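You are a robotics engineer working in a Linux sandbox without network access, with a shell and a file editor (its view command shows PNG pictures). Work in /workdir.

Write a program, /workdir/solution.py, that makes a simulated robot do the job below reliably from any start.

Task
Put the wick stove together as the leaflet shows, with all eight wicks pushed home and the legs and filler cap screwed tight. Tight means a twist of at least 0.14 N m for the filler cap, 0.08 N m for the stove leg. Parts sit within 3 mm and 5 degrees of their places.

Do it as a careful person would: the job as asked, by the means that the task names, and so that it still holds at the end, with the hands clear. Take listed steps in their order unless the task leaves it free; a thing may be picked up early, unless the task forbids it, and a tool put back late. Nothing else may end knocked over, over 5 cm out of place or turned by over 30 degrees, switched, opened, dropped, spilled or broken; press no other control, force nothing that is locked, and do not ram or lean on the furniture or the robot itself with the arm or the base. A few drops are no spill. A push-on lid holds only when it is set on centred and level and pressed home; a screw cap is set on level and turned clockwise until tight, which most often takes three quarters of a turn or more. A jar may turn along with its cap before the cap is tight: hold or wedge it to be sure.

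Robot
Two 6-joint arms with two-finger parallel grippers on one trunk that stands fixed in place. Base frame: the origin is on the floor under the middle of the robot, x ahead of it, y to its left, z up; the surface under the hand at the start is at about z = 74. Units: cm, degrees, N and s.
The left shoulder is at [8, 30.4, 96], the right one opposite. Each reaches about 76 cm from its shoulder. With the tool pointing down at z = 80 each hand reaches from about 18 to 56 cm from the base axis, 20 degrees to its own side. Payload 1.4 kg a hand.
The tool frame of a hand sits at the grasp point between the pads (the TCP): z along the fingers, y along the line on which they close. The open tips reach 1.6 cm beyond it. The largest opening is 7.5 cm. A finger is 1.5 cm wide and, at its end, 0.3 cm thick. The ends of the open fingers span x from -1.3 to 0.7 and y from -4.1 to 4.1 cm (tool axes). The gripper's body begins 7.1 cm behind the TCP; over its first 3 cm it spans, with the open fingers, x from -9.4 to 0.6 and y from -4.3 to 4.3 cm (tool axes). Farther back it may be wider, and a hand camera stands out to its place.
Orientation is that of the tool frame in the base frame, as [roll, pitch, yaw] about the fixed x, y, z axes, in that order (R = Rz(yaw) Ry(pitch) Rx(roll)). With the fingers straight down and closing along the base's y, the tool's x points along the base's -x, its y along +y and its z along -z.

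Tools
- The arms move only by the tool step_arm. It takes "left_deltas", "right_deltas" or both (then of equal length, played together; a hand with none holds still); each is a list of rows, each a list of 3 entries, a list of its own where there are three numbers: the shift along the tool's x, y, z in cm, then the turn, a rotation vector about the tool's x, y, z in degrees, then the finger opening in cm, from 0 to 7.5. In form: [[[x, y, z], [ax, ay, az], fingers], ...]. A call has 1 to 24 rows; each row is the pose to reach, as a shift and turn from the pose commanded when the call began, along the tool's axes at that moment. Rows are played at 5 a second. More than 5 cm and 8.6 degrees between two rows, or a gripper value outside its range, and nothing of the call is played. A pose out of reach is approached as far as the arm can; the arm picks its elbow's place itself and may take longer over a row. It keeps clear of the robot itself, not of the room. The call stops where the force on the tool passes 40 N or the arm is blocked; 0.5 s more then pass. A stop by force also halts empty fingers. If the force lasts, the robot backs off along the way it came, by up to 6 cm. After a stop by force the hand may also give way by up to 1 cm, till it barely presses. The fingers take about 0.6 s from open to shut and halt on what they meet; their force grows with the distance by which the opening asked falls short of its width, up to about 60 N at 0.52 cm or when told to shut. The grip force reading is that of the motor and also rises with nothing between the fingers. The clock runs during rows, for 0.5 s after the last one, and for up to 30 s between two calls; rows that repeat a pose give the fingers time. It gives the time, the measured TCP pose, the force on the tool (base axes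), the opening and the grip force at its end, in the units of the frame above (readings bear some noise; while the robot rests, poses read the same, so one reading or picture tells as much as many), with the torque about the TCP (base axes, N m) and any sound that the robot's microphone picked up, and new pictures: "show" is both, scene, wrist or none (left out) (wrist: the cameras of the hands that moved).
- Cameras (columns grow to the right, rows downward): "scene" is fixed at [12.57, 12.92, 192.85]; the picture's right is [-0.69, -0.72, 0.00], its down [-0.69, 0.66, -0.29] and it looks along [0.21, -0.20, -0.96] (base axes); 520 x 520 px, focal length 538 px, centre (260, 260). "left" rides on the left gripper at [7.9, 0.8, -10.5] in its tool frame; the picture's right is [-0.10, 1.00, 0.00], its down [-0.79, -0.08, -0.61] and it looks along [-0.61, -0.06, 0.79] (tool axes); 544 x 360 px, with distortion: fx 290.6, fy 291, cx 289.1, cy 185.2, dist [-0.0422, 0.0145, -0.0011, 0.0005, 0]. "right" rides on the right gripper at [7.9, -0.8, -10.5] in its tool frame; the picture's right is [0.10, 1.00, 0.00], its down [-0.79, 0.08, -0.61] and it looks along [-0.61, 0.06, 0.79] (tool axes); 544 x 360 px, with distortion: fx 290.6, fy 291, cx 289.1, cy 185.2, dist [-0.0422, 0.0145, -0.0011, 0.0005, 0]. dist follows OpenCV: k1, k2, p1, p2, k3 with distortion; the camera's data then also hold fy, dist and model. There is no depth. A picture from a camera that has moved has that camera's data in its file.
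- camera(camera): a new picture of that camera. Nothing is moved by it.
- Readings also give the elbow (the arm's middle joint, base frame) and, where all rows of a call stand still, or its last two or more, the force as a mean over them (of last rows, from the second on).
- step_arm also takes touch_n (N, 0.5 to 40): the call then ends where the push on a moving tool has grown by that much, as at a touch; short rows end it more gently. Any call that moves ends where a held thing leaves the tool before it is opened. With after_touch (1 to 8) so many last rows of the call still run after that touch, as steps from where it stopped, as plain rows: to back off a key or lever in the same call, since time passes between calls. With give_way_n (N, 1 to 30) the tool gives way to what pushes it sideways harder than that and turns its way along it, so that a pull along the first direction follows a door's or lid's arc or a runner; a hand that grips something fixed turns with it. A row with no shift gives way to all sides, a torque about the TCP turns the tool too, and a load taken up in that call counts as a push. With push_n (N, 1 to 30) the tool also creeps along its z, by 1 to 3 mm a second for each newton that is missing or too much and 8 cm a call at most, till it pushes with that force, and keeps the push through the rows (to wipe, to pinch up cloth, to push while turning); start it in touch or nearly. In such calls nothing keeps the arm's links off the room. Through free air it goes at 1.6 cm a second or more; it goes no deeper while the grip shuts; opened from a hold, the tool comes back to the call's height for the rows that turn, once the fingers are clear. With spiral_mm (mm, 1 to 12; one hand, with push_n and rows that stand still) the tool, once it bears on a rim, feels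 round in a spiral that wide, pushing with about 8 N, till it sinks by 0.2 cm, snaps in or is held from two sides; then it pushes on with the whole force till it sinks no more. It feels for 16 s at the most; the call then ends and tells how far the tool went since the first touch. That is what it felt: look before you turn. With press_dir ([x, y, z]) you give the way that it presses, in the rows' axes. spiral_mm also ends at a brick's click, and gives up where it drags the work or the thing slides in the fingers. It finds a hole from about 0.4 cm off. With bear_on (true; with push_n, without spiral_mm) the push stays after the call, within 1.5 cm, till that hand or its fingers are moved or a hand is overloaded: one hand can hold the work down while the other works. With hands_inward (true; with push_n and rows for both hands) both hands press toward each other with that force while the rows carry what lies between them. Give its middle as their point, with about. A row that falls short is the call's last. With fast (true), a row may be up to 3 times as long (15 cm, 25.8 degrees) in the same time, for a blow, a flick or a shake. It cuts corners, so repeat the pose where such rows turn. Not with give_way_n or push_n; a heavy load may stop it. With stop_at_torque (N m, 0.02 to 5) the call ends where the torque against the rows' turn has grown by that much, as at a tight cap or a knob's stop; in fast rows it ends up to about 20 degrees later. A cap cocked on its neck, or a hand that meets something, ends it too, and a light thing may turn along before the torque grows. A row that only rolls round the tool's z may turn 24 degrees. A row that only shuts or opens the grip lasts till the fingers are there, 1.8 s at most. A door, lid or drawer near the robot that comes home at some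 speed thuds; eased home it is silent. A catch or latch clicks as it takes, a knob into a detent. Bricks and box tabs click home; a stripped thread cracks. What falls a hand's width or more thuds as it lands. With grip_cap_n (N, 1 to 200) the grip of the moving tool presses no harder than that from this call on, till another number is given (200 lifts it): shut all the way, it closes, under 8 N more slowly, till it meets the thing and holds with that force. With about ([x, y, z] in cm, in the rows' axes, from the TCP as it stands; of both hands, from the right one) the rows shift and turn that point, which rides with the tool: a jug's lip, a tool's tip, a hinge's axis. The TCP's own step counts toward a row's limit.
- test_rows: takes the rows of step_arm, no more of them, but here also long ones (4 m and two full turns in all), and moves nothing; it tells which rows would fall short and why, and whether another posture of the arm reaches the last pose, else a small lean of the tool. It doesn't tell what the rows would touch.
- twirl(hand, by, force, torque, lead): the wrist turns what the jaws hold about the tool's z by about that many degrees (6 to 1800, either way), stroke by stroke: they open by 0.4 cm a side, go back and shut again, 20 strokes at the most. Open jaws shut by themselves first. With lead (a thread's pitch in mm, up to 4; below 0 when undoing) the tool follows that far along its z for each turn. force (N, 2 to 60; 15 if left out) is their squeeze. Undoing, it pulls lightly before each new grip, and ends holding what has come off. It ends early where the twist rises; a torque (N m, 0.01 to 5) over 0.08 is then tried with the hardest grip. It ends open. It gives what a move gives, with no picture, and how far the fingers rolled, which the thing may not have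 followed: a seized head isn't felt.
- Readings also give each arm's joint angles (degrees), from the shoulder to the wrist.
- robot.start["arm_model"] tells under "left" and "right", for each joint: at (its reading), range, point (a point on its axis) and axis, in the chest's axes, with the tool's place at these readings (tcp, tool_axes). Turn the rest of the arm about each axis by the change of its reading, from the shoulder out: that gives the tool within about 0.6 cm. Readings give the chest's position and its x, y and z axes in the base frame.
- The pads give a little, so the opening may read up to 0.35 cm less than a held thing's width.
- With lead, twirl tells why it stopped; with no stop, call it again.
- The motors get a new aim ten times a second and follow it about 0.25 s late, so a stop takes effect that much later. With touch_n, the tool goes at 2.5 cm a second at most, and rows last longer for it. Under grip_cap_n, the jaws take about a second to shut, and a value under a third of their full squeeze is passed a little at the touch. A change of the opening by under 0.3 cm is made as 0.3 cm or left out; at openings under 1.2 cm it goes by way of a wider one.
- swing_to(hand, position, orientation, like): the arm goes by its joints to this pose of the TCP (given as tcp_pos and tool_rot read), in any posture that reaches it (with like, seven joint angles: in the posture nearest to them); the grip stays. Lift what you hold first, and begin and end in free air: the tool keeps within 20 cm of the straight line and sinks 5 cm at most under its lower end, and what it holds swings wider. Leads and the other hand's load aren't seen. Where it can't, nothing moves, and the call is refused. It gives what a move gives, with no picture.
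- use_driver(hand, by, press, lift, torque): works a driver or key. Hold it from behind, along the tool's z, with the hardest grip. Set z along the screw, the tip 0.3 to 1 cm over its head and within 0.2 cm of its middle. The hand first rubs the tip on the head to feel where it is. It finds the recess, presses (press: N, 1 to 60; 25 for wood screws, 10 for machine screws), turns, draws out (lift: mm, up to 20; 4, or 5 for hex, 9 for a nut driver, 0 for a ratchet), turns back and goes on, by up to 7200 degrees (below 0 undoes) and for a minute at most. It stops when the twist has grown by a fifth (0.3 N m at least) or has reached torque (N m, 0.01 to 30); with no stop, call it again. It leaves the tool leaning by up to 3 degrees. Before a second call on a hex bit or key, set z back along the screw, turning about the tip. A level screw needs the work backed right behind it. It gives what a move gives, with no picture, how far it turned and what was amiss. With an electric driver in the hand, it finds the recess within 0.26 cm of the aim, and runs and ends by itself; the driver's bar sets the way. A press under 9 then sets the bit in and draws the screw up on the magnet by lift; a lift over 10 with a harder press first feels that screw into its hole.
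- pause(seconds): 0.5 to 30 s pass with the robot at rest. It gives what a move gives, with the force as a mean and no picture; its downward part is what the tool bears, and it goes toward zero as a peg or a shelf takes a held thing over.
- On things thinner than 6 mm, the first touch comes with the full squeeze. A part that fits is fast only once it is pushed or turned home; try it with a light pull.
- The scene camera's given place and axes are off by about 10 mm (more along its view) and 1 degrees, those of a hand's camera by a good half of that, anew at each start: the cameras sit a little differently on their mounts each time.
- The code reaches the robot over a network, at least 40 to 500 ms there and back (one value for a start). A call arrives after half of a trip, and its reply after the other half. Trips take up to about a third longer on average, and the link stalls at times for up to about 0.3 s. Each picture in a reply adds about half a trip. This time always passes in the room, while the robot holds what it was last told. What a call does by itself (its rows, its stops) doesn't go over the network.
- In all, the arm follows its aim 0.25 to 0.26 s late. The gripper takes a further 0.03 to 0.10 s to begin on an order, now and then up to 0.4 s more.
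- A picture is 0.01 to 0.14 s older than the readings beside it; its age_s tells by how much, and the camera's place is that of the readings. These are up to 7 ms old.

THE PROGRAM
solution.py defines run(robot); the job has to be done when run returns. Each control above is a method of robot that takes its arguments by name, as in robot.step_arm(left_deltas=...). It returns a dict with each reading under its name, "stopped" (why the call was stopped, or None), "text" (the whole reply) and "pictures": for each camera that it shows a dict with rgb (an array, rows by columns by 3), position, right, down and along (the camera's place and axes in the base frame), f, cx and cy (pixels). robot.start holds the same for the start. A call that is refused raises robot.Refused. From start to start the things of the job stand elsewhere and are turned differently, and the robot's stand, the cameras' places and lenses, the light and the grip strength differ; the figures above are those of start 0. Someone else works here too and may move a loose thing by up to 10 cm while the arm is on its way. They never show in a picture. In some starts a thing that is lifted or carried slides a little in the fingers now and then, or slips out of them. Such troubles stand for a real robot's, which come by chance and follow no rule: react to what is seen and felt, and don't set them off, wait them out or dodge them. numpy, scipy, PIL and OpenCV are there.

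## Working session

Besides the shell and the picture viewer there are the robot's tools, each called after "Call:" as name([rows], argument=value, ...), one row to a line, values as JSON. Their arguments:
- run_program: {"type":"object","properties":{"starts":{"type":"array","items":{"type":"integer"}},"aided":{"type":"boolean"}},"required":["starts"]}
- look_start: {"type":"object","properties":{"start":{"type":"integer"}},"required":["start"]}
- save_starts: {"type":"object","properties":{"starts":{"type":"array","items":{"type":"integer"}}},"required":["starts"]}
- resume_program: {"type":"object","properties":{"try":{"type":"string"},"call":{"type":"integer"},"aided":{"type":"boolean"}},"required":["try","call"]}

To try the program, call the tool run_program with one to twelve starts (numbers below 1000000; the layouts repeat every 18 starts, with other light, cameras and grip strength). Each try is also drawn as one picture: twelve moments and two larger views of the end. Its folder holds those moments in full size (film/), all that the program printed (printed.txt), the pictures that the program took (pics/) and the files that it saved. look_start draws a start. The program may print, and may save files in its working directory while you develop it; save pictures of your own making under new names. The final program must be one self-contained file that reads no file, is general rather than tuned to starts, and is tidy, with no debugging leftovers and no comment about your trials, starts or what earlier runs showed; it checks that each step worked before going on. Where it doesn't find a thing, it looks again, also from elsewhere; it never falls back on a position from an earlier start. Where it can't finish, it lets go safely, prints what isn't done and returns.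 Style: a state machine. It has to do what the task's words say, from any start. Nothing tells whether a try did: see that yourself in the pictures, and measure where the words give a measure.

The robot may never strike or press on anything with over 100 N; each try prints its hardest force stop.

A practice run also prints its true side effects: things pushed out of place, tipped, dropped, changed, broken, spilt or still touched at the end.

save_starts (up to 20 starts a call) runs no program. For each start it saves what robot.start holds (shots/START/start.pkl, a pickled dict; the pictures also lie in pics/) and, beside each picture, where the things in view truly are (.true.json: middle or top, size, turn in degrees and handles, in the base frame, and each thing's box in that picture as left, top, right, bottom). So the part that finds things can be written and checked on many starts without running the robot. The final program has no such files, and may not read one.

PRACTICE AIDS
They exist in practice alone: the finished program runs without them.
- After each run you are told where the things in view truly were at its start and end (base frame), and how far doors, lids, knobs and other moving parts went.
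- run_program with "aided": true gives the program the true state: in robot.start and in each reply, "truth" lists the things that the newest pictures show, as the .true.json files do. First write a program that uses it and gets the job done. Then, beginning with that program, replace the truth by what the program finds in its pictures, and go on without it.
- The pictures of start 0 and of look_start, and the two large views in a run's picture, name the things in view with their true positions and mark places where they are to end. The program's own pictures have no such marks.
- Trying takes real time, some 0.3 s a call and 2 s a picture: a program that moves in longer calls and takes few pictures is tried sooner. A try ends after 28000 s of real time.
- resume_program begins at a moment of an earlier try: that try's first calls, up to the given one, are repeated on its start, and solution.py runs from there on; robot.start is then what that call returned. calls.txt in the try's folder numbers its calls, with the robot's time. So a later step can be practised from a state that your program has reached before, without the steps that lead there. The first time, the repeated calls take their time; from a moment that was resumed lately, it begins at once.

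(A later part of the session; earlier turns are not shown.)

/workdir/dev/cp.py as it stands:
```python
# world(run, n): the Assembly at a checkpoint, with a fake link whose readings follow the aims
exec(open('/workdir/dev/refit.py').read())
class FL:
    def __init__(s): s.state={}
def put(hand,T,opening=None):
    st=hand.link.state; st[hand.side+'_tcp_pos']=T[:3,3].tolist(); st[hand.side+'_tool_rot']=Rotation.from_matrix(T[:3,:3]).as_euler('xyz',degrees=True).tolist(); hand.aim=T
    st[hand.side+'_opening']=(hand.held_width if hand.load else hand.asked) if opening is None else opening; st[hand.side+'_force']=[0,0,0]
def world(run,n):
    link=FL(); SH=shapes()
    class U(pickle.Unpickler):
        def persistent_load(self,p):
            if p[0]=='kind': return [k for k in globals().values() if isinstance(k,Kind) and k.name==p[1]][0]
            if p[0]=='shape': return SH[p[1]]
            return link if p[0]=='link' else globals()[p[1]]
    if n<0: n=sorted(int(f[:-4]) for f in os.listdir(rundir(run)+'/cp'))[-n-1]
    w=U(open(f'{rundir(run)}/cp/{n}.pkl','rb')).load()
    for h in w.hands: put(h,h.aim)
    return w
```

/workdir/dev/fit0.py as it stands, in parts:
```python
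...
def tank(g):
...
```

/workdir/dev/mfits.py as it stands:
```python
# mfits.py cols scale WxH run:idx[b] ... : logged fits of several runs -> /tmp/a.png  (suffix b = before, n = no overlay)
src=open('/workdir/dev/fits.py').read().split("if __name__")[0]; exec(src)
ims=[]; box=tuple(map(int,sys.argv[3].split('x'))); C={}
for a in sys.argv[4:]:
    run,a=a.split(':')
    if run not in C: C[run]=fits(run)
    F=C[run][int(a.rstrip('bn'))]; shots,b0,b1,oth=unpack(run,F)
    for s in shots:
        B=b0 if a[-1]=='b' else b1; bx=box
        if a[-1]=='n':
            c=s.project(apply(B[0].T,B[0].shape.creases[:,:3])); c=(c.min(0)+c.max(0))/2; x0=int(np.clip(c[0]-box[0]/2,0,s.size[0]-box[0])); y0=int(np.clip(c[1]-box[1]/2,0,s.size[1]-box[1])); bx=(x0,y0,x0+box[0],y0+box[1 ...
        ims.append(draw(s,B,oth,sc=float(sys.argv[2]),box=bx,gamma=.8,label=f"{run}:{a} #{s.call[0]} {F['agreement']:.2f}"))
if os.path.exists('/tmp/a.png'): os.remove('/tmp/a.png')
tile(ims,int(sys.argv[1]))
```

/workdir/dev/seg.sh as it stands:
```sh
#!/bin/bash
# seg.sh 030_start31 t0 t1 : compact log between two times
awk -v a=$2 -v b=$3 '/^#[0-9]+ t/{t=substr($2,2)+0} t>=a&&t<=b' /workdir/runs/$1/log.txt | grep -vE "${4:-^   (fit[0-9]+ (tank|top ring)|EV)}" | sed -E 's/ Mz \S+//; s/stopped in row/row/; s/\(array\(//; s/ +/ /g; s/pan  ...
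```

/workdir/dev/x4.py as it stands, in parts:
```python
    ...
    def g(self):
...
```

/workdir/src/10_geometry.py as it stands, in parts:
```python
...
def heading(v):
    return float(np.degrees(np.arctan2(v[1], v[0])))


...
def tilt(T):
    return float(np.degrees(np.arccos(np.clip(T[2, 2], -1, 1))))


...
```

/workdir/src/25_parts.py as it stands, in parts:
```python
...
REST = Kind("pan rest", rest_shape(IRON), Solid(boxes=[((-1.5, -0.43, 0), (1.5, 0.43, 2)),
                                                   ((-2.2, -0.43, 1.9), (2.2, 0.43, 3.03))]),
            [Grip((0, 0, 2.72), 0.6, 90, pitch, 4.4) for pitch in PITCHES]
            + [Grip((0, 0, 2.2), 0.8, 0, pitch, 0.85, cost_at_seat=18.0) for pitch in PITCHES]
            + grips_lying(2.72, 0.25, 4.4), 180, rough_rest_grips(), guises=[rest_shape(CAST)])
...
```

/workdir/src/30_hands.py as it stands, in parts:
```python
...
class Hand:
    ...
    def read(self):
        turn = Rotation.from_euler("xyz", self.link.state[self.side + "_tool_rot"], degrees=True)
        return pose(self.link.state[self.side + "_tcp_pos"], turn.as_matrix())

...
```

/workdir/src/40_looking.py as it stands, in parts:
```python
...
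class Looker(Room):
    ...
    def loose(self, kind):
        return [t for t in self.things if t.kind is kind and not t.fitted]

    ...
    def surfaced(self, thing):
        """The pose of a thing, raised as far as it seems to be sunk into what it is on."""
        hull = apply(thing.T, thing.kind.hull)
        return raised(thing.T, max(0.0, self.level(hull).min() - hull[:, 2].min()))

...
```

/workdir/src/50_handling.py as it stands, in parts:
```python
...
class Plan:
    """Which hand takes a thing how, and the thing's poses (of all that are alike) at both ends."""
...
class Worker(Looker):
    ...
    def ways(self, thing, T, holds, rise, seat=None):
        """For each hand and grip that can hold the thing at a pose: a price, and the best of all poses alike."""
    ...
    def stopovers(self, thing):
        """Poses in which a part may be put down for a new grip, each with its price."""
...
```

```bash
cd /workdir && cat > /tmp/t.py <<'E'
exec(open('/workdir/dev/cp.py').read())
w=world('37_9',1690)
th=w.job.thing; th.T=w.job.goal; th.lost=False; seat=w.seat; kind=REST
holds=list(itertools.product(w.hands,kind.grips))
goals=w.ways(th,w.tank.T@seat.T,holds,seat.entry,seat)
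f=lambda d:{(h.side[0],g.tag):round(v[0],1) for (h,g),v in d.items()}
print('goals',f(goals))
for t in w.loose(REST): print('start',t.middle,f(w.ways(t,w.surfaced(t),holds,3.0)))
for some in (th,copy.copy(th)):
  print('--')
  for T,p in w.stopovers(some):
    s=w.ways(some,T,holds,3.0); print(T[:3,3],round(tilt(T)),round(heading(T[:3,0])),round(heading(T[:3,2])),len(s),''.join(sorted({h.side[0] for h,g in s})),round(Plan(None,s,goals).price,1))
E
cd dev; python3 /tmp/t.py; grep -n "REST = " -B12 -A22 ../src/25_parts.py
```

```text
goals {('r', '30e'): np.float64(0.0), ('r', '40e'): np.float64(0.0), ('r', '50e'): np.float64(0.0), ('r', '60e'): np.float64(9.6), ('r', '-40eL'): np.float64(0.0), ('r', '-30eL'): np.float64(10.8), ('r', '-20eL'): np.float64(25.8), ('r', '-10eL'): np.float64(40.1)}
start [ 30.38 -37.36  75.51] {}
start [37.3  21.18 75.43] {('l', '45eL'): np.float64(1.3), ('l', '35eL'): np.float64(1.0), ('l', '15eL'): np.float64(1.1)}
--
[37.3  21.18 75.  ] 0 0 0 22 lr 4.5
[37.3  21.18 75.  ] 0 30 0 17 lr inf
[37.3  21.18 75.  ] 0 60 0 19 lr inf
[37.3  21.18 75.  ] 0 90 0 22 lr 13.1
[37.3  21.18 75.  ] 0 120 0 20 lr 6.3
[37.3  21.18 75.  ] 0 150 0 21 lr 4.8
[ 43.3  -22.32  75.  ] 0 0 0 15 r 4.5
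[ 43.3  -22.32  75.  ] 0 30 0 9 r inf
[ 43.3  -22.32  75.  ] 0 60 0 7 r inf
[ 43.3  -22.32  75.  ] 0 90 0 11 r 2.6
[ 43.3  -22.32  75.  ] 0 120 0 10 r inf
[ 43.3  -22.32  75.  ] 0 150 0 7 r inf
[ 52.3  -22.32  75.  ] 0 0 0 14 r 4.6
[ 52.3  -22.32  75.  ] 0 30 0 9 r inf
[ 52.3  -22.32  75.  ] 0 60 0 10 r 2.9
[ 52.3  -22.32  75.  ] 0 90 0 11 r inf
[ 52.3  -22.32  75.  ] 0 120 0 9 r 2.2
[ 52.3  -22.32  75.  ] 0 150 0 12 r 3.1
[ 52.3  -31.32  75.  ] 0 0 0 14 r 5.2
[ 52.3  -31.32  75.  ] 0 30 0 15 r 3.8
[ 52.3  -31.32  75.  ] 0 60 0 12 r 2.5
[ 52.3  -31.32  75.  ] 0 90 0 11 r inf
[ 52.3  -31.32  75.  ] 0 120 0 13 r 2.4
[ 52.3  -31.32  75.  ] 0 150 0 15 r 3.6
[37.78 21.12 75.43] 90 -18 -108 3 lr inf
[36.62 21.03 75.43] 90 27 -63 0  inf
[37.29 27.31 75.43] 90 85 -5 0  inf
[ 42.42 -21.09  75.43] 90 35 -55 1 r 20.3
[ 51.3  -21.19  75.43] 90 42 -48 0  inf
[37.64 26.2  75.43] 90 130 40 1 l inf
[38.67 25.67 75.43] 90 175 85 4 l inf
[39.78 26.02 75.43] 90 -140 130 3 l inf
[38.76 20.77 75.43] 90 -106 164 3 l inf
[ 44.18 -23.56  75.43] 90 -145 125 0  inf
[ 53.31 -23.46  75.43] 90 -138 132 0  inf
[38.66 20.36 75.43] 90 -63 -153 7 lr inf
[ 46.24 -26.81  75.43] 90 2 -88 3 r 21.3
[ 45.19 -27.3   75.43] 90 47 -43 0  inf
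[ 44.79 -26.94  75.43] 90 95 5 0  inf
[ 52.29 -29.83  75.43] 90 90 0 0  inf
[36.51 19.89 75.43] 90 149 59 2 l inf
[ 45.32 -27.97  75.43] 90 140 50 0  inf
[ 46.42 -28.33  75.43] 90 -175 95 1 r inf
[ 47.46 -27.81  75.43] 90 -130 140 0  inf
[ 47.81 -26.7   75.43] 90 -85 -175 0  inf
[ 53.82 -32.91  75.43] 90 -93 177 1 r inf
[ 55.31 -23.63  75.43] 90 -83 -173 1 r inf
[ 47.33 -27.21  75.43] 90 -43 -133 0  inf
--
[ 43.3  -22.32  75.  ] 0 0 0 15 r 4.5
[ 43.3  -22.32  75.  ] 0 30 0 9 r inf
[ 43.3  -22.32  75.  ] 0 60 0 7 r inf
[ 43.3  -22.32  75.  ] 0 90 0 11 r 2.6
[ 43.3  -22.32  75.  ] 0 120 0 10 r inf
[ 43.3  -22.32  75.  ] 0 150 0 7 r inf
[ 52.3  -22.32  75.  ] 0 0 0 14 r 4.6
[ 52.3  -22.32  75.  ] 0 30 0 9 r inf
[ 52.3  -22.32  75.  ] 0 60 0 10 r 2.9
[ 52.3  -22.32  75.  ] 0 90 0 11 r inf
[ 52.3  -22.32  75.  ] 0 120 0 9 r 2.2
[ 52.3  -22.32  75.  ] 0 150 0 12 r 3.1
[ 52.3  -31.32  75.  ] 0 0 0 14 r 5.2
[ 52.3  -31.32  75.  ] 0 30 0 15 r 3.8
[ 52.3  -31.32  75.  ] 0 60 0 12 r 2.5
[ 52.3  -31.32  75.  ] 0 90 0 11 r inf
[ 52.3  -31.32  75.  ] 0 120 0 13 r 2.4
[ 52.3  -31.32  75.  ] 0 150 0 15 r 3.6
[ 44.54 -21.44  75.43] 90 -55 -145 0  inf
[ 43.55 -20.83  75.43] 90 -10 -100 2 r inf
[ 42.42 -21.09  75.43] 90 35 -55 1 r 20.3
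[ 51.3  -21.19  75.43] 90 42 -48 0  inf
[ 51.39 -30.11  75.43] 90 37 -53 0  inf
[ 41.81 -22.07  75.43] 90 80 -10 0  inf
[ 42.07 -23.2   75.43] 90 125 35 0  inf
[ 43.05 -23.82  75.43] 90 170 80 0  inf
[ 44.18 -23.56  75.43] 90 -145 125 0  inf
[ 53.31 -23.46  75.43] 90 -138 132 0  inf
[ 53.22 -32.53  75.43] 90 -143 127 4 r 26.3
[ 44.8  -22.57  75.43] 90 -100 170 1 r inf
[ 46.24 -26.81  75.43] 90 2 -88 3 r 21.3
[ 45.19 -27.3   75.43] 90 47 -43 0  inf
[ 44.79 -26.94  75.43] 90 95 5 0  inf
[ 52.29 -29.83  75.43] 90 90 0 0  inf
[ 45.32 -27.97  75.43] 90 140 50 0  inf
[ 46.42 -28.33  75.43] 90 -175 95 1 r inf
[ 47.46 -27.81  75.43] 90 -130 140 0  inf
[ 47.81 -26.7   75.43] 90 -85 -175 0  inf
[ 53.82 -32.91  75.43] 90 -93 177 1 r inf
[ 55.31 -23.63  75.43] 90 -83 -173 1 r inf
[ 47.33 -27.21  75.43] 90 -43 -133 0  inf
258-    [(2.3, 0), (2.3, 0.62), (2.9, 0.62), (2.9, 0.82), (0.65, 0.82), (0.65, 2.6), (0, 2.6)], BRASS),
259-    Solid([(0, 0, 0, 2.9, 0, 0.85), (0, 0, 0, 0.65, 0, 2.6)]), grips_across(1.85, 0.7, 1.3))
260-WIDE = Kind("wide sleeve", sleeve_shape(4.37, 4.29, 4.2, 9.72), rod(4.35, 9.8, 4.15),
261-            grips_on_wall(4.25, 8.8, 0.9, 0.2, 1.3) + grips_lying(8.8, 0.7, 0.2, 1.5, (-4.25, 4.25)), reversible=True)
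262-CASING = Kind("casing", Shape(0.4).turned([(5.54, 0.4), (5.54, 12.5)], RED, inner=INSIDE), rod(5.6, 12.5, 5.4),
263-              grips_on_wall(5.5, 11.5, 0.8, 0.2, 1.3) + grips_lying(11.5, 0.7, 0.2, 1.5, (-5.5, 5.5)), reversible=True)
264-LEG = Kind("leg", leg_shape(BORE), Solid([(0, 0, 0, 0.8, 0, 13), (0, 0, 0, 0.22, 13, 14)]),
265-           grips_across(12.0, 1.0, 1.55, 1.2) + grips_lying(11.8, 0.5, 1.55, 1.2),
266-           rough_grips=rough_grips_lying((3, 7, 11.8), 0.5, 1.45))
267-RING = Kind("top ring", ring_shape(), Solid([(0, 0, 6.03, 10.4, 0, 0.35), (0, 0, 6.03, 6.33, 0, 1.6)] + [
268-    (*apply(slot, (x, 0, 0))[:2], 0, 0.9, 0, 1.2) for slot in SLOTS for x in (-1, 1)]),
269-            grips_on_wall(8.2, 0.25, 0.6, 4.37, 1.4, (-25, 0, 25)), turns=120)
270:REST = Kind("pan rest", rest_shape(IRON), Solid(boxes=[((-1.5, -0.43, 0), (1.5, 0.43, 2)),
271-                                                   ((-2.2, -0.43, 1.9), (2.2, 0.43, 3.03))]),
272-            [Grip((0, 0, 2.72), 0.6, 90, pitch, 4.4) for pitch in PITCHES]
273-            + [Grip((0, 0, 2.2), 0.8, 0, pitch, 0.85, cost_at_seat=18.0) for pitch in PITCHES]
274-            + grips_lying(2.72, 0.25, 4.4), 180, rough_rest_grips(), guises=[rest_shape(CAST)])
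275-
276-COUNTS = {CASING: 1, WIDE: 1, NARROW: 1, SPREADER: 1, WICK: 8, LEG: 3, RING: 1, CAP: 1, REST: 3}
277-RACK_ON_BOARD = pose((-14.0, 0.25, 1.0))
278-LEG_STANDS = [pose((-12.5, y, 1.0)) for y in (9.7, 3.9, -1.9)]
279-
280-
281-SKETCHES = {
282-    TANK: [Sketch(plain_tank_shape(), (-6.5, 3.5, TANK_TOP), GREEN, 0.04)],
283-    LEAFLET: [Sketch(LEAFLET.shape, (2, 0, 5), None, 0.02, range(-12, 13, 2))],
284-    WICK_BOARD: [Sketch(WICK_BOARD.shape, (0, 0, 1), None, 0.04, (-2, 0, 2))],
285-    RING_BOARD: [Sketch(RING_BOARD.shape, (0, 0, 1), None, 0.04, (-2, 0, 2))],
286-    CASING: [Sketch(barrel(5.5, 12.5, RED), (0, 0, 7), RED, 0.1)],
287-    WIDE: [Sketch(barrel(4.3, 9.8, SHEET), (0, 0, 6), SHEET, 0.15)],
288-    NARROW: [Sketch(barrel(2.6, 7.0, SHEET), (0, 0, 4.5), SHEET, 0.15)],
289-    SPREADER: [Sketch(SPREADER.shape, (0, 0, 1), BRASS, 0.12)],
290-    LEG: [Sketch(leg_shape(LIP), (0, 0, 7), None, 0.2)],
291-    RING: [Sketch(plain_ring_shape(), (-8.3, 0, 0.3), IRON, 0.13, posture=pose(1.2 * UP))],
292-    CAP: [Sketch(CAP.shape, (0, 0, 1), BRASS, 0.13)],
```

```bash
cd /workdir && W=150 dev/seg.sh 037_start5 1590 1740 '^   (EV)' | cut -c1-150 | head -90
```

```text
#703 t1593 l 24x 64.4cm 78d > 47.07,-5.40,88.67 F -1,1,2 o 6.03 
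#704 t1595 l 5x 11.4cm 15d > 46.10,1.75,79.81 F 1,-0,1 o 6.03 
 fit603 rest [705] a=0.67 n=43 d=0.15,-0.35,-0.05 r=0.0,0.0,-0.1
 fit604 rest1 [705] a=0.98 n=60 d=0.20,-0.39,-0.09 r=-0.0,0.1,0.2
#706 t1597 l 5x 3.1cm 0d > 46.19,1.48,76.99 F 4,-2,1 o 6.03 
#707 t1599 l 6x 0.0cm 0d > 46.27,1.48,76.82 F -2,1,-1 o 6.03 
#708 t1601 l 6x 0.2cm 0d > 46.21,1.34,76.77 F -1,2,0 o 6.03 
#709 t1603 l 1x 0.0cm 0d > 46.11,1.17,76.74 F 4,-2,2 o 4.29 
#710 t1604 l 4x 3.0cm 0d > 45.88,1.15,79.48 F 1,0,-3 o 4.29 
-- stop_over rest 
#711 t1611 l 24x 31.4cm 28d > 53.27,27.58,94.96 F -3,0,-3 o 4.29 
#712 t1614 l 15x 34.9cm 20d > 32.57,50.36,79.30 F 0,1,0 o 4.29 
#713 t1616 l 6x 0.0cm 0d > 32.51,50.55,79.43 F -2,-2,-1 o 4.29 
#714 t1618 l 6x 0.3cm 1d > 32.64,50.62,79.08 F 1,0,0 o 4.29 
 fit605 rest [715] a=0.98 n=50 d=0.04,-0.11,-0.06 r=-0.2,0.3,0.0
#716 t1620 l 2x 0.6cm 0d > 32.69,50.70,78.64 F -1,-0,1 o 4.29 
#717 t1622 l 6x 2.3cm 0d touch_=16 > 32.49,50.64,77.79 F 3,1,-1 o 4.3 STOP row 4 (left hand): the force on the tool changed by as much as was asked; t
#718 t1623 l 1x 0.8cm 1d > 32.48,50.63,78.41 F 1,-0,-2 o 4.3 
#719 t1624 l 1x 0.0cm 0d > 32.47,50.61,78.41 F -0,-0,-3 o 6.0 
#720 t1625 l 3x 3.5cm 0d > 32.54,50.59,81.81 F 0,1,-2 o 6.0 
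-- fetch rest 
 PLAN rest [34.94 48.12 75.43] 1s left -40eL 4.4 13.9 
-- pick_up rest 
#721 t1631 l 24x 1.8cm 180d > 32.21,50.28,80.28 F 1,-0,1 o 6.0 
#722 t1633 l 6x 0.0cm 0d > 32.16,50.04,80.12 F 1,2,-2 o 6.0 
#723 t1635 l 6x 0.6cm 0d > 32.07,50.27,79.64 F 1,0,-0 o 6.0 
 fit606 rest [724] a=0.61 n=41 d=0.15,-0.14,-0.18 r=-0.1,-0.2,-6.8
 fit607 rest1 [724] a=0.61 n=36 d=-0.04,-0.22,-0.04 r=-0.0,-0.2,-8.9
 fit608 rest [724] a=0.38 n=42 d=-0.18,0.93,-0.09 r=-0.0,-0.2,7.9
 fit609 rest1 [724] a=0.39 n=59 d=0.08,0.14,0.02 r=0.1,0.0,7.4
 fit610 rest [724] a=0.35 n=62 d=0.20,0.18,0.33 r=-11.2,-7.9,1.9
 fit611 rest1 [724] a=0.38 n=42 d=-0.04,-0.04,0.33 r=-4.3,0.8,5.7
 fit612 rest [724] a=0.29 n=62 d=-0.56,0.58,-0.05 r=-0.0,-0.2,13.4
 fit613 rest1 [724] a=0.19 n=69 d=-0.07,0.01,0.02 r=0.0,0.1,0.8
 fit614 rest [724] a=0.37 n=62 d=-0.02,-0.05,-0.00 r=-3.5,0.5,-1.7
 fit615 rest1 [724] a=0.34 n=76 d=-0.36,-0.44,0.29 r=-4.4,4.0,17.2
 fit616 rest [724] a=0.32 n=62 d=-0.62,-0.06,0.00 r=-0.1,0.0,5.6
 fit617 rest1 [724] a=0.26 n=77 d=-0.19,0.05,-0.01 r=-0.0,-0.1,-2.3
 fit618 rest [724] a=0.50 n=50 d=-0.07,0.00,-0.12 r=7.1,-1.0,5.6
 fit619 rest1 [724] a=0.27 n=78 d=-0.20,0.10,0.65 r=3.2,1.5,2.1
 fit620 rest [724] a=0.68 n=41 d=-0.10,0.01,-0.19 r=-0.2,0.0,7.3
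 fit621 rest1 [724] a=0.64 n=33 d=-0.41,-0.10,-0.04 r=-0.0,0.0,2.5
 fit622 rest [724] a=0.29 n=62 d=-0.24,-0.01,-0.09 r=-0.0,-0.2,7.2
 fit623 rest1 [724] a=0.40 n=40 d=-0.18,0.01,-0.06 r=-0.0,-0.2,6.1
 fit624 rest [724] a=0.42 n=62 d=-0.43,0.35,1.70 r=5.5,3.1,7.9
 fit625 rest1 [724] a=0.39 n=82 d=0.07,0.15,0.37 r=3.8,13.6,1.4
 fit626 rest [724] a=0.41 n=63 d=-0.15,-0.21,0.18 r=-0.1,0.0,3.1
 fit627 rest1 [724] a=0.33 n=39 d=0.04,-0.06,-0.10 r=-0.0,-0.2,-6.5
 fit628 rest [724] a=0.42 n=62 d=0.03,-0.08,0.37 r=-1.8,18.0,-1.7
 fit629 rest1 [724] a=0.35 n=81 d=-0.05,-0.05,0.48 r=-0.7,10.2,-1.5
#725 t1643 l 3x 0.4cm 9d > 32.48,50.46,79.73 F -2,-3,1 o 6.0 
 fit630 rest [726] a=0.70 n=43 d=0.29,-0.06,-0.09 r=-0.0,0.0,2.6
 fit631 rest1 [726] a=0.61 n=38 d=-0.13,-0.25,0.00 r=-0.0,-0.2,-4.2
 fit632 rest [726] a=0.38 n=52 d=-0.18,0.75,-0.07 r=-0.1,-0.2,-3.1
 fit633 rest1 [726] a=0.34 n=65 d=-0.07,0.12,0.07 r=0.1,0.1,6.9
 fit634 rest [726] a=0.36 n=47 d=0.19,0.83,-0.11 r=5.6,-6.9,3.0
 fit635 rest1 [726] a=0.54 n=67 d=0.77,0.77,-0.32 r=11.1,-14.1,9.0
 fit636 rest [726] a=0.44 n=50 d=-0.08,0.10,-0.14 r=0.1,0.0,-0.4
 fit637 rest1 [726] a=0.27 n=77 d=-0.11,-0.00,0.17 r=-0.1,0.1,6.1
 fit638 rest [726] a=0.51 n=47 d=-0.37,0.09,-0.43 r=2.6,12.4,7.3
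 fit639 rest1 [726] a=0.32 n=79 d=-0.20,0.15,0.29 r=4.4,5.7,3.7
 fit640 rest [726] a=0.29 n=48 d=0.06,-0.20,-0.14 r=-0.1,-0.2,1.2
 fit641 rest1 [726] a=0.18 n=66 d=0.03,-0.22,-0.10 r=-0.0,-0.2,-1.2
 fit642 rest [726] a=0.31 n=49 d=0.15,-0.23,-0.27 r=-3.8,-1.6,2.4
 fit643 rest1 [726] a=0.22 n=63 d=0.17,-0.27,-0.34 r=-2.7,-1.4,-1.1
 fit644 rest [726] a=0.44 n=62 d=-0.20,-0.32,0.13 r=-0.0,0.0,-6.9
 fit645 rest1 [726] a=0.53 n=38 d=-0.44,-0.62,-0.07 r=-0.0,-0.2,-12.8
 fit646 rest [726] a=0.53 n=62 d=-0.55,-0.24,1.20 r=-15.5,21.2,-12.7
 fit647 rest1 [726] a=0.74 n=43 d=-0.44,-0.68,-0.14 r=-1.6,-5.4,-16.2
 fit648 rest [726] a=0.38 n=65 d=-0.49,0.11,0.03 r=-0.1,0.0,10.4
 fit649 rest1 [726] a=0.35 n=34 d=-0.30,-0.01,-0.05 r=-0.0,-0.2,-0.2
 fit650 rest [726] a=0.48 n=62 d=-0.48,0.11,0.03 r=13.1,7.8,11.2
 fit651 rest1 [726] a=0.43 n=56 d=-0.44,0.09,0.08 r=6.1,0.6,7.6
 fit652 rest [726] a=0.50 n=48 d=0.08,0.71,-0.10 r=0.0,-0.2,-5.3
 fit653 rest1 [726] a=0.43 n=63 d=0.03,-0.23,0.04 r=-0.1,-0.0,7.2
 fit654 rest [726] a=0.54 n=67 d=-0.19,-0.05,1.27 r=-4.9,12.8,10.8
 fit655 rest1 [726] a=0.52 n=75 d=0.17,-0.02,0.82 r=-1.0,23.0,6.0
#727 t1652 l 5x 3.2cm 3d > 32.58,50.23,76.74 F -1,-0,2 o 6.0 
#728 t1654 l 6x 0.0cm 0d > 32.69,50.23,76.74 F -0,0,1 o 6.0 
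#729 t1656 l 6x 0.3cm 0d > 32.64,49.96,76.66 F -0,2,1 o 6.0 
#730 t1658 l 6x 0.3cm 1d > 32.71,50.07,76.67 F -2,-3,4 o 6.0 
#731 t1660 l 1x 0.0cm 0d > 32.43,49.79,76.69 F -2,-2,4 o 0.55 
!! TROUBLE the fingers missed the rest
-- recover rest [ 0.08, 14.47, -0.17]), 0)
#732 t1660 l 1x 0.5cm 2d > 32.43,49.75,76.71 F -1,-1,3 o 0.55 
#733 t1662 l 1x 0.0cm 0d > 32.30,49.67,76.73 F 1,2,0 o 6.0 
#734 t1663 l 3x 4.0cm 0d > 32.49,50.09,80.30 F 1,0,-2 o 6.0 
#735 t1664 l 1x 0.0cm 0d > 32.46,50.10,80.31 F 2,3,-2 o 1.25 
#737 t1668 l 7x 15.3cm 36d > 29.78,39.35,91.11 F 1,1,0 o 1.25 
#739 t1671 l 10x 4.5cm 59d > 25.73,40.94,89.35 F -3,0,-1 o 1.25 
```

```bash
cd /workdir && python3 dev/mfits.py 3 1.5 300x220 37_5:605 37_5:606n 37_5:630 >/dev/null; for r in 033 034 035 036 037; do for d in runs/${r}_start*; do awk -v d=$d '/^-- /{st=$2" "$3" "$4} /touch_=16/{ if ($0 ~ /STOP/) {match($0,/ [0-9]+x/); n=substr($0,RSTART+1,RLENGTH-2); match($0,/in row [0-9]+/); k=substr($0,RSTART+7,RLENGTH-7); if (n-k>=2) print substr(d,6), st, n, k, $8,$9,$10,$11}}' $d/log.txt; done; done | grep -v 037_start9 | head -50
```

```text
035_start70 stop_over leg  6 3 > 26.66,26.92,86.64 F -2,-0,-1
037_start5 stop_over pan rest 6 4 > 32.49,50.64,77.79 F 3,1,-1
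```

View /tmp/a.png

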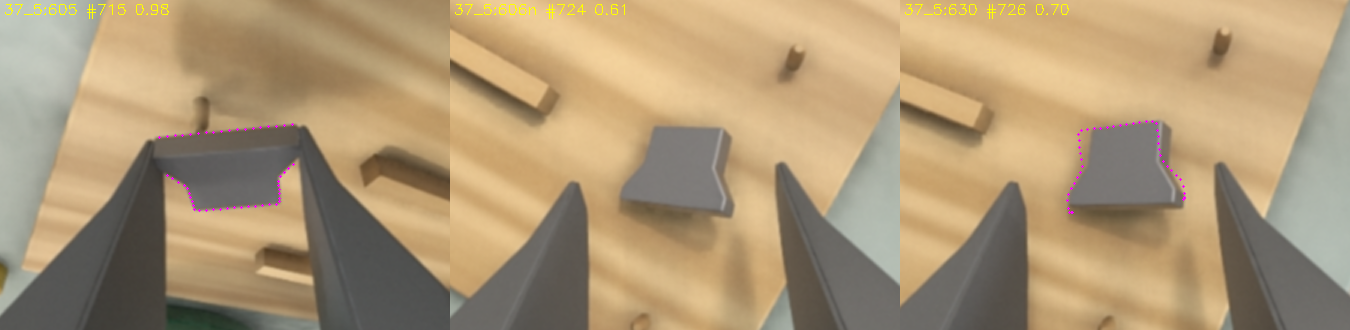

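```bash
cd /workdir && sed -n 150,257p src/25_parts.py; sed -n 292,300p src/25_parts.py
```

```text
        """The part is alike after each of the turns and, if reversible, upside down.

        Rough grips only serve to get it out of a corner. In other light it may look like one of its guises.
        """
        self.name, self.shape, self.solid, self.grips, self.rough_grips = name, shape, solid, grips, rough_grips
        self.turns, self.reversible = [pose(R=rot_z(a)) for a in range(0, 360, turns)], reversible
        self.round, self.guises = turns <= 15, [shape, *guises]
        for grip in rough_grips:
            grip.rough = True
        self.hull = solid.surface()
        self.height = self.hull[:, 2].max()
        self.radius = norm(self.hull[:, :2]).max()
        self.halo = np.array([polar(self.radius + 1.2, a, z) for a in range(0, 360, 45) for z in (0, self.height / 3)])
        self.lying = self.resting(90)

    def resting(self, angle):
        """The posture of the part when it is tipped by an angle, with its middle over the place."""
        T = pose(R=rot_x(angle)) @ pose(-self.height / 2 * UP)
        return raised(T, -apply(T, self.hull)[:, 2].min())

    def alike(self, T):
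        """All poses that cannot be told from the given one."""
        ends = (0, 180) if self.reversible and tilt(T) > 45 else (0,)
        return [T @ about(self.height / 2 * UP, rot_y(a)) @ turn for a in ends for turn in self.turns]


class Thing(Body):
    """Something on the table."""

    def __init__(self, kind, T):
        super().__init__(kind.shape, T)
        self.kind, self.fitted, self.lost = kind, False, False

    @property
    def middle(self):
        return apply(self.T, self.kind.height / 2 * UP)


def rod(radius, height, inner=0.0):
    return Solid(tubes=[(0, 0, inner, radius, 0, height)])


def grips_across(z, depth, width, room=1.6):
    return [Grip((0, 0, z), depth, 0, pitch, width, room) for pitch in PITCHES]


def grips_on_wall(radius, z, depth, width, room, places=(90,)):
    return [Grip(polar(radius, place, z), depth, place + way, pitch, width, room)
            for place in places for way in (-90, 90) for pitch in PITCHES]


def grips_lying(z, depth, width, room=1.6, walls=(0,)):
    """Grips near the top of a part that lies on its side, with which it can be set upright."""
    return [Grip((x, 0, z), depth, yaw, pitch, width, room, 3.0, ON_SIDE) for x in walls
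            for yaw, pitches in ((90, (55, 45, 35, 15)), (-90, (-40, -30, -20, -10))) for pitch in pitches]


def rough_grips_lying(heights, depth, width, askew=25):
    return [Grip((0, 0, z), depth, yaw, pitch, width, 1.2, 0.0, ON_SIDE, skew)
            for z in heights for yaw in (-90, 90) for pitch in ROUGH_PITCHES for skew in sorted({-askew, 0, askew})]


def rough_rest_grips():
    faces = [Grip((x, 0, 2.7 - abs(roll) / 75), 0.4, 0, pitch, 0.85, 1.1, abs(x), skew=skew, roll=roll)
             for x in (-1.4, 0, 1.4) for roll in range(-30, 31, 15)
             for skew in range(-50, 51, 10) for pitch in ROUGH_PITCHES]
    ends = [Grip((0, 0, 2.72), 0.4, 90, pitch, 4.4, 1.1, 2.0, skew=skew)
            for skew in (-12, 0, 12) for pitch in ROUGH_PITCHES]
    spans = [(x, 1.5, yaw, 3.03, 20) for x in (-0.9, 0, 0.9) for yaw in (0, 180)]
    spans += [(0, z, yaw, width, askew) for z, width, askew in ((2.72, 4.4, 10), (0.8, 3.0, 20)) for yaw in (-90, 90)]
    flat = [Grip((x, 0, z), 0.25, yaw, pitch, width, 1.0, abs(x), ON_SIDE, skew)
            for x, z, yaw, width, askew in spans for skew in range(-askew, askew + 1, 10) for pitch in ROUGH_PITCHES]
    return faces + ends + flat


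def wooden(name, low, high, fittings=()):
    return Kind(name, Shape(0.5).box(low, high, WOOD), Solid(boxes=[(low, high), *fittings]), turns=360)


def leaflet_kind(half=21.0, length=33.0, lean=22.0):
    back, top = length * sind(lean), length * cosd(lean)
    shape = Shape(1.0).face([(0, -half, 0), (0, half, 0), (back, half, top), (back, -half, top)], PAPER)
    steps = [((back * k / 6, -half, 0), (2 * back, half, top * (k + 1) / 6)) for k in range(6)]
    return Kind("leaflet", shape, Solid(boxes=steps), turns=360)


PITCHES, ROUGH_PITCHES = range(-20, 61, 10), range(-30, 60, 5)
ON_SIDE = pose(R=rot_x(90))
LEAFLET = leaflet_kind()
WICK_BOARD = wooden("board of the wicks", (-16.5, -14.5, 0), (16.5, 14.5, 1), [((-5.3, -13.8, 1), (-3.6, -3.2, 2.4))])
RING_BOARD = wooden("board of the ring", (-16.5, -13, 0), (16.5, 13, 1),
                    [((-4.6, y - 0.6, 1), (14.6, y + 0.6, 2.2)) for y in (-4.7, 4.7)])
RACK_HOLES = [pose((0, 3.5 * (3.5 - k), 0)) for k in range(8)]
RACK = Kind("rack", rack_shape(), Solid(boxes=[((-1.05, -14, 0), (1.05, 14, 3.5))]), turns=360)
UNSEEN = Kind("things not yet seen", None, Solid(boxes=[((-28, -70, 0), (22, 70, 15)), ((15, -30, 0), (35, 30, 31))]))
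TANK = Kind("tank", tank_shape(), Solid(
    [(0, 0, 0, 10, 0, TANK_TOP), (0, 0, 0, 5.3, 5, 6.4), (0, 0, 0, 3.95, 6, 10), (*NECK[:2], 0, 1.05, 5, 6.7)]
    + [(x, y, 0, 0.32, 5, z) for x, y, z in STUDS]), turns=360)
TANK_NECK = Kind("neck", None, rod(1.05, 1.0), grips_across(0.6, 0.4, 2.1))
CAP = Kind("filler cap", Shape(0.2).turned([(1.45, 0), (1.47, 1.38), (1.1, 1.59), (0, 1.6)], BRASS), rod(1.5, 1.6),
           grips_across(0.85, 0.5, 3.0), rough_grips=grips_across(1.3, 0.2, 3.0, 2.2))
WICK = Kind("wick", Shape().turned([(0, 0), (0.28, 0), (0.4, 0.3), (0.4, 10.2), (0.3, 10.4), (0, 10.4)], COTTON),
            rod(0.4, 10.4), grips_across(9.45, 0.4, 0.8, 1.4) + grips_lying(9.6, 0.25, 0.8, 1.4),
            rough_grips=rough_grips_lying((2, 5.2), 0.25, 0.8), reversible=True)
NARROW = Kind("narrow sleeve", sleeve_shape(2.6, 2.56, 2.45, 6.95), rod(2.65, 7.0),
              grips_across(6.0, 1.0, 5.2) + grips_lying(5.5, 0.7, 5.2),
              rough_grips=rough_grips_lying((2, 3.5), 0.7, 5.2, 0), reversible=True)
SPREADER = Kind("flame spreader", Shape(0.2).turned(
    CAP: [Sketch(CAP.shape, (0, 0, 1), BRASS, 0.13)],
    REST: [Sketch(REST.guises[1], (0, 0, 3.03), LIT, 0.21, range(0, 180, 15)),
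           Sketch(REST.guises[1], (0, 0.43, 1.5), LIT, 0.23, range(0, 360, 20), REST.lying)]}
FALLEN = {
    CASING: [Sketch(barrel(5.5, 12.5, RED), (0, 0, 6.2), RED, 0.1, range(0, 180, 10), CASING.lying)],
    WIDE: [Sketch(barrel(4.3, 9.8, SHEET), (0, 2, 4.9), SHEET, 0.15, range(0, 180, 10), WIDE.lying)],
    NARROW: [Sketch(barrel(2.6, 7.0, SHEET), (0, 1, 3.5), SHEET, 0.15, range(0, 180, 10), NARROW.lying)],
    WICK: [Sketch(WICK.shape, (0, 0, 5.2), COTTON, 0.2, range(0, 180, 6), WICK.lying)],
    LEG: [Sketch(LEG.shape, (0, 0, 7), None, 0.2, range(0, 180, 6), LEG.lying)]}
```

```bash
cd /workdir && W=150 dev/seg.sh 037_start10 600 830 '^   (EV)|^#' | cut -c1-130 | tail -52
```

```text
 fit329 leg [321] a=0.77 n=53 d=0.56,-0.76,0.01 r=-0.0,0.0,2.0
 fit330 leg [321] a=0.82 n=67 d=0.89,-1.27,-0.14 r=1.0,-2.1,6.1
 fit331 leg [323] a=0.53 n=103 d=-0.62,0.75,-0.12 r=-0.0,0.0,-7.4
 fit332 leg [323] a=0.54 n=80 d=1.65,0.24,-0.13 r=-0.0,0.1,-3.1
 fit333 leg [323] a=0.35 n=85 d=-0.03,0.15,0.20 r=-1.0,2.2,-4.2
 fit334 leg [323] a=0.37 n=79 d=0.75,0.25,1.18 r=-18.2,3.5,-0.5
 fit335 leg [325] a=0.90 n=77 d=0.28,0.28,-0.07 r=-0.0,0.0,-1.5
 fit336 leg [325] a=0.62 n=81 d=0.39,0.55,-0.02 r=0.0,-0.0,-0.2
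 BEARS True [25.83 43.04 75.62] 90 []
-- fetch leg 
 PLAN leg [31.93 46.39 75.39] 33s left 0L 1.45 41.1 [25.15 3.14 74.8 ]
-- pick_up leg 
 fit337 leg [327] a=0.71 n=42 d=-0.12,-0.21,-0.01 r=-0.0,0.0,0.2
 fit338 leg [327] a=0.75 n=40 d=-0.33,-0.50,-0.03 r=-0.0,0.0,1.1
!! TROUBLE the leg cannot be gripped that way
-- recover leg 
-- fetch leg 
 PLAN leg [19.32 39.15 75.36] 35s left -30L 1.45 20.0 [ 40.26 -12.37 75. ]
-- pick_up leg 
 fit339 leg [332] a=0.49 n=63 d=0.01,0.30,-0.15 r=-0.0,-0.2,-2.1
 fit340 leg [332] a=0.66 n=74 d=0.43,-0.15,-0.21 r=0.0,-0.3,-1.8
!! TROUBLE the leg cannot be gripped that way
-- recover leg 
-- fetch leg 
 PLAN leg [31.9 45.97 75.15] 35s left -10L 1.45 44.9 [22.23 3.82 74.8 ]
-- pick_up leg 
 VANTAGE [ 2. 10.]
 fit341 leg [337] a=0.97 n=61 d=0.33,0.09,-0.01 r=0.0,-0.0,1.0
 fit342 leg [337] a=0.75 n=16 d=-0.58,1.15,-0.03 r=-0.0,0.0,1.3
-- stop_over leg 
 fit343 leg [349] a=0.70 n=105 d=0.14,0.02,0.62 r=0.2,0.1,0.8
-- fetch leg 
 PLAN leg [22.23 3.82 74.8 ] 5s left -20L 1.55 16.6 
-- pick_up leg 
 fit344 leg [359] a=0.59 n=116 d=-0.31,0.57,-0.16 r=-0.1,-0.2,-0.9
 fit345 leg [359] a=0.65 n=97 d=-0.17,0.11,-0.14 r=-0.0,-0.2,-1.7
!! TROUBLE the leg cannot be gripped that way
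-- recover leg 
 fit346 tank [363] a=0.00 n=0 d=0.00,0.00,0.00 r=0.0,0.0,0.0
 fit347 tank [365] a=0.75 n=436 d=0.07,0.25,-0.02 r=-0.0,0.2,-0.0
-- fetch leg 
 PLAN leg [27.99 16.61 74.66] 41s right 15L 1.45 26.3 [ 40.26 -12.11 75. ]
-- pick_up leg 
 fit348 leg [370] a=0.70 n=151 d=-0.18,-0.33,0.18 r=0.3,-0.4,0.8
 fit349 leg [370] a=0.96 n=130 d=0.60,0.53,0.21 r=-0.0,0.0,1.7
!! TROUBLE the leg cannot be gripped that way
-- recover leg 
 fit350 tank [374] a=0.00 n=0 d=0.00,0.00,0.00 r=0.0,0.0,0.0
 fit351 tank [376] a=0.69 n=343 d=-0.15,-0.32,-0.07 r=-0.1,0.3,0.2
-- fetch leg 
 PLAN leg [22.28 4.64 75.03] 17s left -10L 1.55 22.9 
-- pick_up leg 
```

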